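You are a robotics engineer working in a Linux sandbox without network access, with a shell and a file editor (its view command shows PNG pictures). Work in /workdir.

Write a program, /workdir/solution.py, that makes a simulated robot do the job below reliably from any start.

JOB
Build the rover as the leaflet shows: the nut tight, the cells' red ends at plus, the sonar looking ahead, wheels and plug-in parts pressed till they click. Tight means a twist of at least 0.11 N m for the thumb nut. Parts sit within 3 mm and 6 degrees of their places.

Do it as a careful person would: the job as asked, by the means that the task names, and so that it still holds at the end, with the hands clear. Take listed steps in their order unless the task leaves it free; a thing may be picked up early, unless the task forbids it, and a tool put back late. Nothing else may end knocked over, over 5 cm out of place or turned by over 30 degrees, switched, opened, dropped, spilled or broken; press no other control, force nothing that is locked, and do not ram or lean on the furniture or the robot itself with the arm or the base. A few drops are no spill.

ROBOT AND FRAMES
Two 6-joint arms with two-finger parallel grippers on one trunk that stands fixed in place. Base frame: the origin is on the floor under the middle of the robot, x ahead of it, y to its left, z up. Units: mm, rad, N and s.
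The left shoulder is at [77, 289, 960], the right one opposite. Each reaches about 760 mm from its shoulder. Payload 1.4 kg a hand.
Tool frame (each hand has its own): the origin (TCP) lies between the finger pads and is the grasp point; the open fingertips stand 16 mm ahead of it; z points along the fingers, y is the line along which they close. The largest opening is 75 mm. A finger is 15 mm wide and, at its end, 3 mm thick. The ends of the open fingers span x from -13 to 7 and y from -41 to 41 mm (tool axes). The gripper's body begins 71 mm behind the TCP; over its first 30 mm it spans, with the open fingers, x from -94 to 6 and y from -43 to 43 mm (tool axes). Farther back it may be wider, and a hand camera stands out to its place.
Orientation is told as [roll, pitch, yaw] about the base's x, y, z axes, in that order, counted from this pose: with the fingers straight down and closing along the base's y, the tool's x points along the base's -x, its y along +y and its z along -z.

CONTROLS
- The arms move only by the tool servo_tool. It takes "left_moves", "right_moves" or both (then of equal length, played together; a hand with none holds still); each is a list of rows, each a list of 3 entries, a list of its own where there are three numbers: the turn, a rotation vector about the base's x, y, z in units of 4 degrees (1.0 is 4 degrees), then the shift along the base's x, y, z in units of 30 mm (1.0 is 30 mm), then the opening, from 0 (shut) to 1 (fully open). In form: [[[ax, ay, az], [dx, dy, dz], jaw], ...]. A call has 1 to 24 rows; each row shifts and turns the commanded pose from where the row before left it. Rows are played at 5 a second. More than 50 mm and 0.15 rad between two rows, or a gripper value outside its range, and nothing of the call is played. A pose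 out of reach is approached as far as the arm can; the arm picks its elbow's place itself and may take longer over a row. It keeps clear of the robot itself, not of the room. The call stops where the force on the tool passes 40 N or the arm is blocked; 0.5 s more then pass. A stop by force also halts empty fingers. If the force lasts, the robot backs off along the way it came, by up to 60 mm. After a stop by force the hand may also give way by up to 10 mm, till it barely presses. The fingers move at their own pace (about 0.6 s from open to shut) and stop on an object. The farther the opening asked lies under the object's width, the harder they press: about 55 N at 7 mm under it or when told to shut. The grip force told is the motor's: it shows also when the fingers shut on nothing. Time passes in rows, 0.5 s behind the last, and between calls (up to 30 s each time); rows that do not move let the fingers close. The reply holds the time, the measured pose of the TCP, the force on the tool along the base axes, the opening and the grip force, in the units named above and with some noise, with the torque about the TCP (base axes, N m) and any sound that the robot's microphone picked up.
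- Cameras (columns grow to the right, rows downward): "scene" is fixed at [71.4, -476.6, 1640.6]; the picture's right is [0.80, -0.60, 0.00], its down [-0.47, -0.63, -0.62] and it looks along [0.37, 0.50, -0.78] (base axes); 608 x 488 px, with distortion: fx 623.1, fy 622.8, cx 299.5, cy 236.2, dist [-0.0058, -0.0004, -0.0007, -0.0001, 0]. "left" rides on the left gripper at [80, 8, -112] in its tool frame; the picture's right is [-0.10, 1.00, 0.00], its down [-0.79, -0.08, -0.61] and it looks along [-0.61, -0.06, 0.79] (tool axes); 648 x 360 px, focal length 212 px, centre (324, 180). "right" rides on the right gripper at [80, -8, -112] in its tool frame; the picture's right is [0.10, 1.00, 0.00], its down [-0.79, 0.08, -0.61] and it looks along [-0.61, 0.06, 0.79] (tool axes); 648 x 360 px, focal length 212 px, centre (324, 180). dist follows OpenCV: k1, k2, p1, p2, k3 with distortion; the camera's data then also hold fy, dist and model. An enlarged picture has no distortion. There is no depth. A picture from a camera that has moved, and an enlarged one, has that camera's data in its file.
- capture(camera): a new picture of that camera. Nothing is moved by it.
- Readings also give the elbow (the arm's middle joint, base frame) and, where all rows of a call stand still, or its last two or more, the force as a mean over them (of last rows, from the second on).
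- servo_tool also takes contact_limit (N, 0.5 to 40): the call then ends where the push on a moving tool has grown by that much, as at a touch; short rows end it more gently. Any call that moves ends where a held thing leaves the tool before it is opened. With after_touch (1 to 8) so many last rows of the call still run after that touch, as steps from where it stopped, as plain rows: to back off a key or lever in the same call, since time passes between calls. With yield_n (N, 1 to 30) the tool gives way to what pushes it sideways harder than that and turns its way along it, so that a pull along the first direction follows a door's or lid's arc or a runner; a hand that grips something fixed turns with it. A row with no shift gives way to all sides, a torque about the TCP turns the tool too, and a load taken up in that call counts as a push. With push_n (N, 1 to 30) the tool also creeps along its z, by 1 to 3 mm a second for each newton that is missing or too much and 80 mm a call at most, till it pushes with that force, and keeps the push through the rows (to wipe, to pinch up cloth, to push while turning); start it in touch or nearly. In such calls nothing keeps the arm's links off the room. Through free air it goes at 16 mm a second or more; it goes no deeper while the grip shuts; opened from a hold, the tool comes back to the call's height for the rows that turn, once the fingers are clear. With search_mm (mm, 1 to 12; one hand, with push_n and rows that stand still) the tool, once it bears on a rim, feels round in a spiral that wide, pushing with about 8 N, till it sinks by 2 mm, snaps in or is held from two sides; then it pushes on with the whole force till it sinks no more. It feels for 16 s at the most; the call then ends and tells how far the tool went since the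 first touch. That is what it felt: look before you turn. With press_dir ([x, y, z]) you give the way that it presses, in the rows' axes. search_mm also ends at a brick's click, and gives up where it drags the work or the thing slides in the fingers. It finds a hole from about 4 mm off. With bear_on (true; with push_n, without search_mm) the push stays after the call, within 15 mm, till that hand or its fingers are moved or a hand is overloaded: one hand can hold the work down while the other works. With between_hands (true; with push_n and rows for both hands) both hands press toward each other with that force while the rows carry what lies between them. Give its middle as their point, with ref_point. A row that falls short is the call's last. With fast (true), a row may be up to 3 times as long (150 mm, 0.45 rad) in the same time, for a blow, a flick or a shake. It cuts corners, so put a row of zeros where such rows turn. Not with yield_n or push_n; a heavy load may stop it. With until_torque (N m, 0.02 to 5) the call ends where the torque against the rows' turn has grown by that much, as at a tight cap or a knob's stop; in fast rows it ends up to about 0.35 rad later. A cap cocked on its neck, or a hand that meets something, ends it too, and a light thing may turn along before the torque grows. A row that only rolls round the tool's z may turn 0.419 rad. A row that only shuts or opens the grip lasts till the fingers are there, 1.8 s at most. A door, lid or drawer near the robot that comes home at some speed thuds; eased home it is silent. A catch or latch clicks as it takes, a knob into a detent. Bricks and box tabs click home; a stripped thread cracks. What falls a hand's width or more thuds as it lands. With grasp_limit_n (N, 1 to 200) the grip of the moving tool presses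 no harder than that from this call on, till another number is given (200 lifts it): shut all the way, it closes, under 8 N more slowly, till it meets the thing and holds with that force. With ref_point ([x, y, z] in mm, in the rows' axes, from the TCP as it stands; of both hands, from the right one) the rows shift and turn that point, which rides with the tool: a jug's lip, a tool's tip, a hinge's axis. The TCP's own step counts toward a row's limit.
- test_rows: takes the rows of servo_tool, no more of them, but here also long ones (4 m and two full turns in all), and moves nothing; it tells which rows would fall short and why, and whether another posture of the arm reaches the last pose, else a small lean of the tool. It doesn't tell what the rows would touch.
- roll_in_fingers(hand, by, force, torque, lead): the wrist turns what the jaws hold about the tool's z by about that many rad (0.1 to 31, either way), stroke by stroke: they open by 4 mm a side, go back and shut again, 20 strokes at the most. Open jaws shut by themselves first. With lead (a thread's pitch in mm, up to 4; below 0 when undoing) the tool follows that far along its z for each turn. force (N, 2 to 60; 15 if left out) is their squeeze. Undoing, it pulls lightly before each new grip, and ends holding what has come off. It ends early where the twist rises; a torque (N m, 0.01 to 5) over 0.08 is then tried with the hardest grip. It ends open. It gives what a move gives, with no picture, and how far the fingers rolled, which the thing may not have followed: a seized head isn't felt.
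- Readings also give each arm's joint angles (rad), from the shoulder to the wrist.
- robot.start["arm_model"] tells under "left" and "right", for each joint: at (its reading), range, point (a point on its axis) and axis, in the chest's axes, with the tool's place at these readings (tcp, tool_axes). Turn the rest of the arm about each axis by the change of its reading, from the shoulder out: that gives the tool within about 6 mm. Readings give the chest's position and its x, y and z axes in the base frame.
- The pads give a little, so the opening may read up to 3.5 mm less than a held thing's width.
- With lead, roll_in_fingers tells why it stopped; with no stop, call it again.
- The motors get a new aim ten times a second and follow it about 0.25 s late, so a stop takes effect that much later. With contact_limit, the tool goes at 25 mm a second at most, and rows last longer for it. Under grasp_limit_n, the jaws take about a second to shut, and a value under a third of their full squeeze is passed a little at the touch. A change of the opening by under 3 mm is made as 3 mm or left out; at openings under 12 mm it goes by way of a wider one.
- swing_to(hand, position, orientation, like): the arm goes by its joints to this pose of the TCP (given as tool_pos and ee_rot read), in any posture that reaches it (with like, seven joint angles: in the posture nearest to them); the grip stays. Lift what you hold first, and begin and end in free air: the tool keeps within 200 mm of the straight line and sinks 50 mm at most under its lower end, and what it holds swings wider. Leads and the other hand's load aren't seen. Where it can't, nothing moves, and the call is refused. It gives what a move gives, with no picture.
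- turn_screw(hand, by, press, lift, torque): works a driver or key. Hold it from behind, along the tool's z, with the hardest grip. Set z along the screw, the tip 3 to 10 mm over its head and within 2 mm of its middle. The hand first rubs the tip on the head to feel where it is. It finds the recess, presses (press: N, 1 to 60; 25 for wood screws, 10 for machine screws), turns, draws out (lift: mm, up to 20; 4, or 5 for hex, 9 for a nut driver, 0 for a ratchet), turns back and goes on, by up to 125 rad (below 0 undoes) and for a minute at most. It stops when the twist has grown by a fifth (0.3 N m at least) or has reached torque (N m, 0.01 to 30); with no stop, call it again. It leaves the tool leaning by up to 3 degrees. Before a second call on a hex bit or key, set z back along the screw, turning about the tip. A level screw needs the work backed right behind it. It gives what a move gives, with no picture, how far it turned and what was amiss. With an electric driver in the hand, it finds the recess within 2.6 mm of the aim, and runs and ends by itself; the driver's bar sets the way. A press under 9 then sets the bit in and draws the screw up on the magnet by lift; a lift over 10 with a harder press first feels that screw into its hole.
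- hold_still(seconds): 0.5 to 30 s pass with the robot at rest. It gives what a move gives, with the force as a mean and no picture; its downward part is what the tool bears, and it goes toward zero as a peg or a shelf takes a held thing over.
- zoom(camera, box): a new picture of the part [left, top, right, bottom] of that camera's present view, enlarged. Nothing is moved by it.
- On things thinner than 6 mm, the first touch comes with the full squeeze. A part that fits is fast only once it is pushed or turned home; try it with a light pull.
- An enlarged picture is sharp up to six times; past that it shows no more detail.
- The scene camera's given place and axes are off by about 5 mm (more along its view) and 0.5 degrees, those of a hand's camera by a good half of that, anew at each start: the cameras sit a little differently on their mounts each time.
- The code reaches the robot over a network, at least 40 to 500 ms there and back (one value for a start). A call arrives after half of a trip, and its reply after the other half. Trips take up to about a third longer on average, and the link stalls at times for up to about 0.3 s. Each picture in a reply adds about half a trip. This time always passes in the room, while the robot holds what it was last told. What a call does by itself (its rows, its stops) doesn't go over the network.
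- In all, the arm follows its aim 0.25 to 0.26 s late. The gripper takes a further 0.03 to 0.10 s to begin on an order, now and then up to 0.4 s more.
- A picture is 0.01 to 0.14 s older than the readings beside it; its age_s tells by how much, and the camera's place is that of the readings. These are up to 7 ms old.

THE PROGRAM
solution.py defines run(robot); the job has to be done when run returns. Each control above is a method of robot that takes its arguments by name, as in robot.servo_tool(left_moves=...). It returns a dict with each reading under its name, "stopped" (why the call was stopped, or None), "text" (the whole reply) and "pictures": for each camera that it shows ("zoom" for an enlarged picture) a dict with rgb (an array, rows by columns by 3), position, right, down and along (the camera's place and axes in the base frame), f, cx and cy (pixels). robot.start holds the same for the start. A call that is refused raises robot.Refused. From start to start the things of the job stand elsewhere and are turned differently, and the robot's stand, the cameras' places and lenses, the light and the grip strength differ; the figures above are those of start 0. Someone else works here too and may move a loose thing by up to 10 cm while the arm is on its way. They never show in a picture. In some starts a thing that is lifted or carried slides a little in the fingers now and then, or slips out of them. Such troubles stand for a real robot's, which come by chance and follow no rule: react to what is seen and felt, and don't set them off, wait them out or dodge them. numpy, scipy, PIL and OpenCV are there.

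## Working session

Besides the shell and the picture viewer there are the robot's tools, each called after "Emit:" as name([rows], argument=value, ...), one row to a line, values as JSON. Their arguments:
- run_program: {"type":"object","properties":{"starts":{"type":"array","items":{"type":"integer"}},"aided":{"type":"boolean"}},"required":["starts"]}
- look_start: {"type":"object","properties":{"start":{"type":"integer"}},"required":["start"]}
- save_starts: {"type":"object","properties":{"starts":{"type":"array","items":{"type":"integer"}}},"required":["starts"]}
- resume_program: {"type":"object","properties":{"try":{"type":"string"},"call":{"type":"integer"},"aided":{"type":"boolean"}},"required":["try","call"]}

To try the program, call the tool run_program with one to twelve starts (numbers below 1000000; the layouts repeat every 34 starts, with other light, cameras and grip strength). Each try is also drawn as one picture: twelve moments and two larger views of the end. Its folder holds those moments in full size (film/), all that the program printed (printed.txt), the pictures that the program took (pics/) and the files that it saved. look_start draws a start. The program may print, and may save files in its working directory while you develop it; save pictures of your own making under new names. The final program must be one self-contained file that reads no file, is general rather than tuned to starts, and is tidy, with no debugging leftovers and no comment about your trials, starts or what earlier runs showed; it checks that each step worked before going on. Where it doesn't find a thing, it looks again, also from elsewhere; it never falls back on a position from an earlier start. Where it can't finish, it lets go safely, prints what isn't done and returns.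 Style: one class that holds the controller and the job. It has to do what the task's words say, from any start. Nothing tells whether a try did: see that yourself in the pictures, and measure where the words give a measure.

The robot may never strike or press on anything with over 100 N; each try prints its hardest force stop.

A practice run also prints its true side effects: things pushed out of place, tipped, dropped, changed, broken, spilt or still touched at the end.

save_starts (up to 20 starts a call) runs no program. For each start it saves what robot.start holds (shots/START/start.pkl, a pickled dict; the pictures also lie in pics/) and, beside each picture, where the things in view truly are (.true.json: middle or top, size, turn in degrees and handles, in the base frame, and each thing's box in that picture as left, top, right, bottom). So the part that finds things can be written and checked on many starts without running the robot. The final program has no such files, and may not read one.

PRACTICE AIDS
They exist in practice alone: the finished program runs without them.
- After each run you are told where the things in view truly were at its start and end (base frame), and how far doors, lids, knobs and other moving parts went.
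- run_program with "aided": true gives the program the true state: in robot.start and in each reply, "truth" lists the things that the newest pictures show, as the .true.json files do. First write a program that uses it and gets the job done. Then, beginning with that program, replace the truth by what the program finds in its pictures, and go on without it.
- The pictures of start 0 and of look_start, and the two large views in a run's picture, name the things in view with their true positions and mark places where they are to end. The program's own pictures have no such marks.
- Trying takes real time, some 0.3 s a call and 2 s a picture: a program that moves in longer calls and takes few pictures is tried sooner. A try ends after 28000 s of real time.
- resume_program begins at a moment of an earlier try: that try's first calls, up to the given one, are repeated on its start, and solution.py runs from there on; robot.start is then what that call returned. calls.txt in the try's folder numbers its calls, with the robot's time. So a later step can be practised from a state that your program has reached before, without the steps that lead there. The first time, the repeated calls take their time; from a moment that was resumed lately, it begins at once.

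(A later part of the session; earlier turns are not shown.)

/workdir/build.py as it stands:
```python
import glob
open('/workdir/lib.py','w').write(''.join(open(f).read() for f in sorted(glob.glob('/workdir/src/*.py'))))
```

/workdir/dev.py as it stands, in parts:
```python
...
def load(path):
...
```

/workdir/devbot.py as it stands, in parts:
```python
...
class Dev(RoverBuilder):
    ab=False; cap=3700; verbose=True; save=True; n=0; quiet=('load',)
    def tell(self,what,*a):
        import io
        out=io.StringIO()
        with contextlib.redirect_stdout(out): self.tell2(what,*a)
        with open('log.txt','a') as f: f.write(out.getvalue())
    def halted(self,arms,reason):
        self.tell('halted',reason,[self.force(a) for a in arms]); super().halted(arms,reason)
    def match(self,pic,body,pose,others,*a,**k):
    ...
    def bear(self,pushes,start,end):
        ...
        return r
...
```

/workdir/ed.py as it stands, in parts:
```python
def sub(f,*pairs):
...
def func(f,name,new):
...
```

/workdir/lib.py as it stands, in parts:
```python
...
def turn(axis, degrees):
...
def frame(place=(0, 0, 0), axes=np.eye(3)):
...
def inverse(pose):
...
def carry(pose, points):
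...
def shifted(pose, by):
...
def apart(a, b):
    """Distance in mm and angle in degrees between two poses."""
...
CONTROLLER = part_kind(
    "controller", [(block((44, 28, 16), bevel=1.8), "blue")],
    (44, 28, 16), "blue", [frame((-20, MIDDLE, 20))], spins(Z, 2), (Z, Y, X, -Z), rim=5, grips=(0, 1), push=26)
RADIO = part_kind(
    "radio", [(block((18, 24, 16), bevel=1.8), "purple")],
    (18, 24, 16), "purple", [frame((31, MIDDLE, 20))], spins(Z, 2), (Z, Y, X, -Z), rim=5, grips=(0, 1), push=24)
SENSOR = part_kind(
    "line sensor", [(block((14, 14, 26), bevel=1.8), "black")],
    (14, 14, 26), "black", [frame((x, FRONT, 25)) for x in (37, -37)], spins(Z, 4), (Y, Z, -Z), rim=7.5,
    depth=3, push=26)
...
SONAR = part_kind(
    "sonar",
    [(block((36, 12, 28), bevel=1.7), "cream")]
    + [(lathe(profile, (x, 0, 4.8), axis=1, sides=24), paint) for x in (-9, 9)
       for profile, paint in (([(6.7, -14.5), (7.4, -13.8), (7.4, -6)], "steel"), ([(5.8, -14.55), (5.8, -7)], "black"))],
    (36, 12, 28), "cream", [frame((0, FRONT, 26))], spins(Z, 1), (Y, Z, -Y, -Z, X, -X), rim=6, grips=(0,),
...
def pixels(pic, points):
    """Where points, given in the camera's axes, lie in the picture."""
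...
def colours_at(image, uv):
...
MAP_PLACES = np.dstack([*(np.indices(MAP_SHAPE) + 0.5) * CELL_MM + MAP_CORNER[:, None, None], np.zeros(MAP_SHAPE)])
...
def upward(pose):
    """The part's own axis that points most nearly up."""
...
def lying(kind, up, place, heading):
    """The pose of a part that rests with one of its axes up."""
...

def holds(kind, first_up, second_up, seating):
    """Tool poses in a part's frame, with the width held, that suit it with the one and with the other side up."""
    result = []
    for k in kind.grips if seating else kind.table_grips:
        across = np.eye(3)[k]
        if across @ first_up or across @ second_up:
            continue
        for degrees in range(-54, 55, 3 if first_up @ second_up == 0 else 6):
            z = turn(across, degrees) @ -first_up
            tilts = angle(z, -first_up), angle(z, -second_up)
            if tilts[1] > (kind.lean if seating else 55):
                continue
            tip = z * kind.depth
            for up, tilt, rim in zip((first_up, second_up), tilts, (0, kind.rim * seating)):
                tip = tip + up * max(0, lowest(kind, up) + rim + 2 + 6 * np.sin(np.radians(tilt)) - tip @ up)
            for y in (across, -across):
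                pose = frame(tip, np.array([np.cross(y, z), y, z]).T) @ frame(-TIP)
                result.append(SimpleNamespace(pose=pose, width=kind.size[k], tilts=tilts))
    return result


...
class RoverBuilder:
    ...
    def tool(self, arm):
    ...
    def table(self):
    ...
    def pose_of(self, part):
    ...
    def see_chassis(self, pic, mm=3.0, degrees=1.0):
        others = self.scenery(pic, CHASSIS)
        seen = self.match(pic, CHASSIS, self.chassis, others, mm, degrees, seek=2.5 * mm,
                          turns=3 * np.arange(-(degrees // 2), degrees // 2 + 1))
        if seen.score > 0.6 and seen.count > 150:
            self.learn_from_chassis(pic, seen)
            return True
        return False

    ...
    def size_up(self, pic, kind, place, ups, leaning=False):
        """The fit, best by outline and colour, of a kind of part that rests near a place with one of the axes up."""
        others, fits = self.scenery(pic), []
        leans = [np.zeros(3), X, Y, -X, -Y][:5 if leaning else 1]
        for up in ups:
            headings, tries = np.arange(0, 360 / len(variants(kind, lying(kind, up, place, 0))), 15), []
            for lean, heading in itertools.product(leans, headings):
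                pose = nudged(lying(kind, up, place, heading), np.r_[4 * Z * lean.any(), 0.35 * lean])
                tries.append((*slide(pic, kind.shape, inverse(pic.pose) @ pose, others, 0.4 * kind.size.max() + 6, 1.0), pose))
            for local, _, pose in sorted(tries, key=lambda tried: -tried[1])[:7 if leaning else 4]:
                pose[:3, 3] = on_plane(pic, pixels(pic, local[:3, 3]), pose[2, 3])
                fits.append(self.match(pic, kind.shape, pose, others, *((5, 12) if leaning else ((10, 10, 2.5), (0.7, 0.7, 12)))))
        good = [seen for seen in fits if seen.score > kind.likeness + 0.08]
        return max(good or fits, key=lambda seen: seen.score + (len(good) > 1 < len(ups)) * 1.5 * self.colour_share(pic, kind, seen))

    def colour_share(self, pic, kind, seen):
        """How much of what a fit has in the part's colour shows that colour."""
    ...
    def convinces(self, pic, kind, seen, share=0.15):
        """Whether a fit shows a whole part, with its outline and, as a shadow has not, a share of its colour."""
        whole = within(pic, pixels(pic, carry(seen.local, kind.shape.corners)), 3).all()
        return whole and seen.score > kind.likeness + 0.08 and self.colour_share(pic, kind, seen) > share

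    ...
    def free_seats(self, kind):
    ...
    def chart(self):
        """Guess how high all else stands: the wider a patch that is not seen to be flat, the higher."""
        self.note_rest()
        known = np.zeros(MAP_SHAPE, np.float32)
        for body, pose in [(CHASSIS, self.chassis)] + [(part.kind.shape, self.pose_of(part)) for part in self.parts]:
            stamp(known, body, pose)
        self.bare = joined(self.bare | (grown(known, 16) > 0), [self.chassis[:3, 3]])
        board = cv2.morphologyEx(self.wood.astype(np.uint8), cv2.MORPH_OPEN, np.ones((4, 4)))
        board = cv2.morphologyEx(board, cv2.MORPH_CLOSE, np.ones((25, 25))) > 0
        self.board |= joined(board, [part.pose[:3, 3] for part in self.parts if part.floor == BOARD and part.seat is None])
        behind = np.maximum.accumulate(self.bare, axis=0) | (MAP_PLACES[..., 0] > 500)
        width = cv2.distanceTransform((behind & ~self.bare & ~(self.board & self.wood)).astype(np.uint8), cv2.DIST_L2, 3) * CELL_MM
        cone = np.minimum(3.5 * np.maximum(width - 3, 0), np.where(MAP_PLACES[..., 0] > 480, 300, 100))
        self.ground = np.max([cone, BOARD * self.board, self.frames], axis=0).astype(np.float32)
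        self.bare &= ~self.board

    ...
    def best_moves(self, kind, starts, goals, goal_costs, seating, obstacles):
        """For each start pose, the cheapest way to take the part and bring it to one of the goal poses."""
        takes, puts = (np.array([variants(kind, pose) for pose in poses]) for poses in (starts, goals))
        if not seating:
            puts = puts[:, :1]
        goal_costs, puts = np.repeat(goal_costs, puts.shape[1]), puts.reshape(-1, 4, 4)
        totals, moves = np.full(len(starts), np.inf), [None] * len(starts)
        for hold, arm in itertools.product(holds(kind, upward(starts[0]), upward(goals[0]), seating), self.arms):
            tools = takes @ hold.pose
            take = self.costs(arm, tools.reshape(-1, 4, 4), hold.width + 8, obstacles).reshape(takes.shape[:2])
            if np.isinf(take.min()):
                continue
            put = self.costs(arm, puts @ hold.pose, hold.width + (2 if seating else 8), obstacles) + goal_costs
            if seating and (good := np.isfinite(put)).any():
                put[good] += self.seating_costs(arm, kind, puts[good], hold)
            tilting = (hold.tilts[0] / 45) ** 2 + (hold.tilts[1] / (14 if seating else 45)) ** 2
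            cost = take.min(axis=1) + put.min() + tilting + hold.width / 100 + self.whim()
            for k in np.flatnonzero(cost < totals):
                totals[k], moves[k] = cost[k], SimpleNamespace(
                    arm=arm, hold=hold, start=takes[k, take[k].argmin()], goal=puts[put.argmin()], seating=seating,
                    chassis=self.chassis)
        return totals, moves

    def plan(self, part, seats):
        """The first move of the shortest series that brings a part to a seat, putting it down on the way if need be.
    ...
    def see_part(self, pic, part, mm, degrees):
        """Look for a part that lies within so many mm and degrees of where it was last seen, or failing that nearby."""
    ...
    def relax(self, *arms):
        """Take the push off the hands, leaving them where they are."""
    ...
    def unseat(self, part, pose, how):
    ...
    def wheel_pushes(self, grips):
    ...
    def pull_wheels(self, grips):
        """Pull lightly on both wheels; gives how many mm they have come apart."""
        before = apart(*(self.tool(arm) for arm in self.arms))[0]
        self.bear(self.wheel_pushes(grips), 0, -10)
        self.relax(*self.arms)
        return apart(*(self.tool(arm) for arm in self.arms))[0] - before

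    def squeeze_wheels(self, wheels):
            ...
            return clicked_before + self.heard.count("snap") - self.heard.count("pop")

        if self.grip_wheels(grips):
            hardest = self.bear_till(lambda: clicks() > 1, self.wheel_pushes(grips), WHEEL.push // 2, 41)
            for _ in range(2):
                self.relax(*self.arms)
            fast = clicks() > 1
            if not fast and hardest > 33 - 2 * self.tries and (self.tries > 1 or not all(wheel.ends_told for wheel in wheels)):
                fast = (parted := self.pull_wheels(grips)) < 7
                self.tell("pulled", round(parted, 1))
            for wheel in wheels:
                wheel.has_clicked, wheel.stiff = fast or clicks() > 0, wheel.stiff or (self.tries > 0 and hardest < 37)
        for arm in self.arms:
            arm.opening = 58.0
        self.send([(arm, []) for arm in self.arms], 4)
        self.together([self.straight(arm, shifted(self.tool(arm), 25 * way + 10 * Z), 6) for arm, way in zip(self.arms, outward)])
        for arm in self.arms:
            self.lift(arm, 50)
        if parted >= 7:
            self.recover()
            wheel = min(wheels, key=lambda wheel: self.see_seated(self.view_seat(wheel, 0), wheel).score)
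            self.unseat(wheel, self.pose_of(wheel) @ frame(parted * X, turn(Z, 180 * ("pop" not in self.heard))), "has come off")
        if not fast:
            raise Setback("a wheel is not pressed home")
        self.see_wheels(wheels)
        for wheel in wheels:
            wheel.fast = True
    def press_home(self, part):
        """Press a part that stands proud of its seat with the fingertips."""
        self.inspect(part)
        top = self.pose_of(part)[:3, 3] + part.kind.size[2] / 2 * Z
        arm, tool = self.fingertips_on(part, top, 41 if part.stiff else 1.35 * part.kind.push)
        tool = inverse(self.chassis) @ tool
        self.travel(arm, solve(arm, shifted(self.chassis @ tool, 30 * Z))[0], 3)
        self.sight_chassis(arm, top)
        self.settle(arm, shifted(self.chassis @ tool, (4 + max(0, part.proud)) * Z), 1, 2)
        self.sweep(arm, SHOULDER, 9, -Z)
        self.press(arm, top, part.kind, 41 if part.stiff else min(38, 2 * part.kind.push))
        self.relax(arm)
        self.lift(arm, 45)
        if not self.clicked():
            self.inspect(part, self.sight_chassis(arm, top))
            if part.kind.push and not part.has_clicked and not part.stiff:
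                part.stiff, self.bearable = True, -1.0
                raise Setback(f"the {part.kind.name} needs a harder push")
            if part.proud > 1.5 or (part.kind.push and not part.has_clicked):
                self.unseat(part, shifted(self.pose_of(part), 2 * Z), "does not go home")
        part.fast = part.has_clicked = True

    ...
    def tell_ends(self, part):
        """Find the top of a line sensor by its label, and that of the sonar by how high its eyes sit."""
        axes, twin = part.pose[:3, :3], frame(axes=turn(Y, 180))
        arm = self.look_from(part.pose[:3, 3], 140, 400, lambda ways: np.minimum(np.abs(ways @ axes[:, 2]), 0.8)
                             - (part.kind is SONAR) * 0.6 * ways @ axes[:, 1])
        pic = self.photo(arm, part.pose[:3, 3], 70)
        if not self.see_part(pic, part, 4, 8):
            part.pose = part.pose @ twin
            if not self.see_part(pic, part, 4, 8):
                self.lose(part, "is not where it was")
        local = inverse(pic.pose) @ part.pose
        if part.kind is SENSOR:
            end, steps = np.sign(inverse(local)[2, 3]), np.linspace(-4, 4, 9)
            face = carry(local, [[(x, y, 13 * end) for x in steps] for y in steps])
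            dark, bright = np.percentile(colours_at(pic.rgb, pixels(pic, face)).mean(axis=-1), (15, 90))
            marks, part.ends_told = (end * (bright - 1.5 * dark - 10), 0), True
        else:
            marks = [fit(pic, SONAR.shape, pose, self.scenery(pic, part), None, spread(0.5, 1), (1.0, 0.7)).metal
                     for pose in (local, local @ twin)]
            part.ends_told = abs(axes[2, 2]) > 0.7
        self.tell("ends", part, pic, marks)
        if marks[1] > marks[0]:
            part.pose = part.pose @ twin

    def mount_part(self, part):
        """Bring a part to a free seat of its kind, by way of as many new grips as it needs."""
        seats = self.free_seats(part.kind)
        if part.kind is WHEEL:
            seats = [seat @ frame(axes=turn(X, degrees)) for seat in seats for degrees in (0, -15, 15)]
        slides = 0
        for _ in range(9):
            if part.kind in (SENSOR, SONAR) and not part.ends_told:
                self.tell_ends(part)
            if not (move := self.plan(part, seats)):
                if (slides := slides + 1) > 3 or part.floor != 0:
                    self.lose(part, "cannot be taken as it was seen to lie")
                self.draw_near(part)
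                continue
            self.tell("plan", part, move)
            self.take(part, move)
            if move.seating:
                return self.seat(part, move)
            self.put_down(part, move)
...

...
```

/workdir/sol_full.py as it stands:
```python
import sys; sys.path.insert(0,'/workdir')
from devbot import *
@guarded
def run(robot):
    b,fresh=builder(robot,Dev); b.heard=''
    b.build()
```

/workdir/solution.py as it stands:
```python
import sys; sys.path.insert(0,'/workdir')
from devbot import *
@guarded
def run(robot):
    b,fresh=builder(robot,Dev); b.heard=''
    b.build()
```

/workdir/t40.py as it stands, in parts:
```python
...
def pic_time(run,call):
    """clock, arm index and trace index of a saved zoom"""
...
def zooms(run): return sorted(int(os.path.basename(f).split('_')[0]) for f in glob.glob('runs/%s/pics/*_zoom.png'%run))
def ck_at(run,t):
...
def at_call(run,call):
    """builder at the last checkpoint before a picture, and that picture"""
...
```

```bash
cd /workdir && rm -rf src_071 && cp -r src src_071 && cat > /tmp/e.py <<'E'
from ed import *
sub('k_job','''        """Find the top of a line sensor by its label, and that of the sonar by how high its eyes sit."""''',
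'''        """Find the top of the sonar by how high its eyes sit, and that of another plug-in box by its label."""''',
'''        if part.kind is SENSOR:
            end, steps = np.sign(inverse(local)[2, 3]), np.linspace(-4, 4, 9)
            face = carry(local, [[(x, y, 13 * end) for x in steps] for y in steps])
            dark, bright = np.percentile(colours_at(pic.rgb, pixels(pic, face)).mean(axis=-1), (15, 90))
''','''        if part.kind is not SONAR:
            end, steps = np.sign(inverse(local)[2, 3]), np.linspace(-4, 4, 17)
            face = carry(local, [[(x, y, end * part.kind.size[2] / 2) for x in steps] for y in steps])
            dark, bright = np.percentile(colours_at(pic.rgb, pixels(pic, face)).min(axis=-1), (15, 92))
''',
'if part.kind in (SENSOR, SONAR) and not part.ends_told:','if part.kind in (CONTROLLER, RADIO, SENSOR, SONAR) and not part.ends_told:')
sub('e_arm','def holds(kind, first_up, second_up, seating):','def holds(kind, first_up, second_up, seated, seating):',
'''    """Tool poses in a part's frame, with the width held, that suit it with the one and with the other side up."""''',
'''    """Tool poses in a part's frame, with the width held, that suit it with the one and with the other side up.

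    It may be taken from its seat, and it may be bound for its seat; the fingers then keep above the seat's rim.
    """''',
'(0, kind.rim * seating)','(kind.rim * seated, kind.rim * seating)')
sub('h_plan','''        for hold, arm in itertools.product(holds(kind, upward(starts[0]), upward(goals[0]), seating), self.arms):''',
'''        seated = any(apart(self.chassis @ seat, starts[0])[0] < 5 for seat in kind.seats)
        for hold, arm in itertools.product(holds(kind, upward(starts[0]), upward(goals[0]), seated, seating), self.arms):''')
sub('j_steps','''                self.unseat(part, shifted(self.pose_of(part), 2 * Z), "does not go home")''',
'''                part.ends_told = False
                self.unseat(part, shifted(self.pose_of(part), 2 * Z), "does not go home")''',
'''        """Pull lightly on both wheels; gives how many mm they have come apart."""
        before = apart(*(self.tool(arm) for arm in self.arms))[0]
        self.bear(self.wheel_pushes(grips), 0, -10)
        self.relax(*self.arms)
        return apart(*(self.tool(arm) for arm in self.arms))[0] - before
''','''        """Pull lightly on both wheels; gives by how many mm one has come off, which is 0 where both hold."""
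        before = apart(*(self.tool(arm) for arm in self.arms))[0]
        for newtons in (10, 14, 17):
            self.bear(self.wheel_pushes(grips), 0, -newtons)
            self.relax(*self.arms)
            self.tell("pulled", round(apart(*(self.tool(arm) for arm in self.arms))[0] - before, 1))
            if (parted := apart(*(self.tool(arm) for arm in self.arms))[0] - before) > 12:
                return parted
        return 0
''','''                fast = (parted := self.pull_wheels(grips)) < 7
                self.tell("pulled", round(parted, 1))
''','''                fast = not (parted := self.pull_wheels(grips))
''','if parted >= 7:','if parted:')
sub('g_survey','(MAP_PLACES[..., 0] > 500)','(MAP_PLACES[..., 0] > 700)',
'''        good = [seen for seen in fits if seen.score > kind.likeness + 0.08]''','''        good = [seen for seen in fits if seen.score > kind.likeness]''',
'* 1.5 * self.colour_share','* 2.5 * self.colour_share',
'''        return whole and seen.score > kind.likeness + 0.08 and self.colour_share(pic, kind, seen) > share''',
'''        coloured = self.colour_share(pic, kind, seen)
        return whole and coloured > share and seen.score > kind.likeness + (0.08 if coloured < 0.85 else 0.03)''')
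sub('g_see','if seen.score > 0.6 and seen.count > 150:','if seen.score > (0.6 if mm > 10 else 0.48) and seen.count > 150:')
E
PYTHONPATH=. python3 /tmp/e.py && python3 build.py && python3 chk.py; cat > t76.py <<'E'
from t40 import *
import sys
def mark(pic,part):
    local=inverse(pic.pose)@part.pose
    end, steps = np.sign(inverse(local)[2, 3]), np.linspace(-4, 4, 17)
    face = carry(local, [[(x, y, end * part.kind.size[2] / 2) for x in steps] for y in steps])
    dark, bright = np.percentile(colours_at(pic.rgb, pixels(pic, face)).min(axis=-1), (15, 92))
    return round(dark),round(bright),round(end*(bright-1.5*dark-10))
for run in sorted(glob.glob('runs/071_*')):
    run=run[5:]; out=[]
    zs=zooms(run); ts=np.array([pic_time(run,z)[0] for z in zs])
    for kind in (CONTROLLER,RADIO):
        L=[float(l.split()[0]) for l in open('runs/%s/log.txt'%run) if ' part '+kind.name in l]
        t0=[float(l.split()[2]) for l in open('runs/%s/log.txt'%run) if l.startswith('CK') and 'mount the '+kind.name in l]
        if not t0: continue
        t=[x for x in L if x>t0[0]][0]
        b,pic=at_call(run,zs[np.abs(ts-t).argmin()]); p=[p for p in b.parts if p.kind is kind][0]
        out.append((b.see_part(pic,p,4,8),mark(pic,p)))
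    for f in sorted(glob.glob('runs/%s/v*_ends.pkl'%run)):
        pose,d=pickle.load(open(f,'rb')); d['rgb']=d['rgb'].astype(np.float32); pic=SimpleNamespace(**d)
        out.append(mark(pic,SimpleNamespace(pose=pose,kind=SENSOR)))
    print(run,out[:4])
b,pic=at_call('071_start28',881); p=[p for p in b.parts if p.kind is CONTROLLER][0]; p.pose=lying(CONTROLLER,Z,np.array([339,-323,b.table()]),0)
s=b.size_up(pic,CONTROLLER,np.array([339,-323,b.table()]),[Z]); p.pose=s.pose; print(s.score,mark(pic,p))
b=ck_at('071_start28',1473); b.tries=0; p=[p for p in b.parts if p.kind is CONTROLLER][0]; p.pose=p.pose@frame(axes=turn(Y,180)); m=b.plan(p,b.free_seats(CONTROLLER)); print(m and (m.arm.side,m.hold.tilts,m.hold.width,m.goal[:3,3]))
E
OMP_NUM_THREADS=1 python3 t76.py
```

```text
unused tell args
never used RoverBuilder
never used __init__
never used build
071_start27 [(np.True_, (38, 148, 81)), (np.True_, (45, 132, 55)), (6, 53, -33), (11, 67, -40)]
071_start28 [(np.True_, (22, 95, 52))]
071_start32 [(np.True_, (39, 158, 90)), (np.True_, (38, 125, 58)), (11, 72, -45), (11, 82, 55)]
071_start33 [(np.True_, (36, 137, 73)), (np.True_, (47, 140, 60)), (11, 86, -59), (16, 18, 16)]
071_start34 [(np.True_, (56, 160, 66)), (np.True_, (48, 141, 59)), (13, 77, -48), (11, 65, 39)]
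071_start35 [(np.True_, (22, 102, 58)), (np.True_, (43, 139, 64)), (10, 66, -41), (9, 14, 9)]
071_start36 [(np.True_, (60, 159, 59)), (np.True_, (68, 197, 85)), (11, 73, -47), (15, 98, -65)]
071_start39 [(np.True_, (33, 156, 97)), (np.True_, (50, 155, 69)), (16, 19, 15), (11, 15, -12)]
071_start45 [(np.True_, (44, 151, 75)), (np.True_, (41, 126, 55)), (21, 23, 18), (16, 100, -66)]
071_start56 [(np.True_, (32, 129, 70)), (np.True_, (40, 113, 44)), (8, 14, 9), (12, 17, 11)]
071_start59 [(np.True_, (32, 120, 61)), (np.True_, (46, 145, 66)), (25, 27, 20), (10, 67, -42)]
071_start63 [(np.True_, (30, 128, 72)), (np.True_, (54, 148, 57)), (2, 45, 32), (5, 71, 53)]
0.9545642968124772 (22, 29, -14)
('right', (np.float64(0.00011459665254114654), np.float64(0.00011459665254114654)), np.float64(28.0), array([ 339.  , -323.  ,  750.12]))
```

```bash
cd /workdir && sed -i 's/cap=3700/cap=4200/' devbot.py && python3 mock.py 4 2>&1 | tail -3; cp sol_full.py solution.py
df -h /workdir | tail -1; du -sh runs
```

```text
548 step press the tail lamp home
565 step mount the sonar
The rover is built.
/dev/vda        252G   24G   58G  29% /
22G	runs
```

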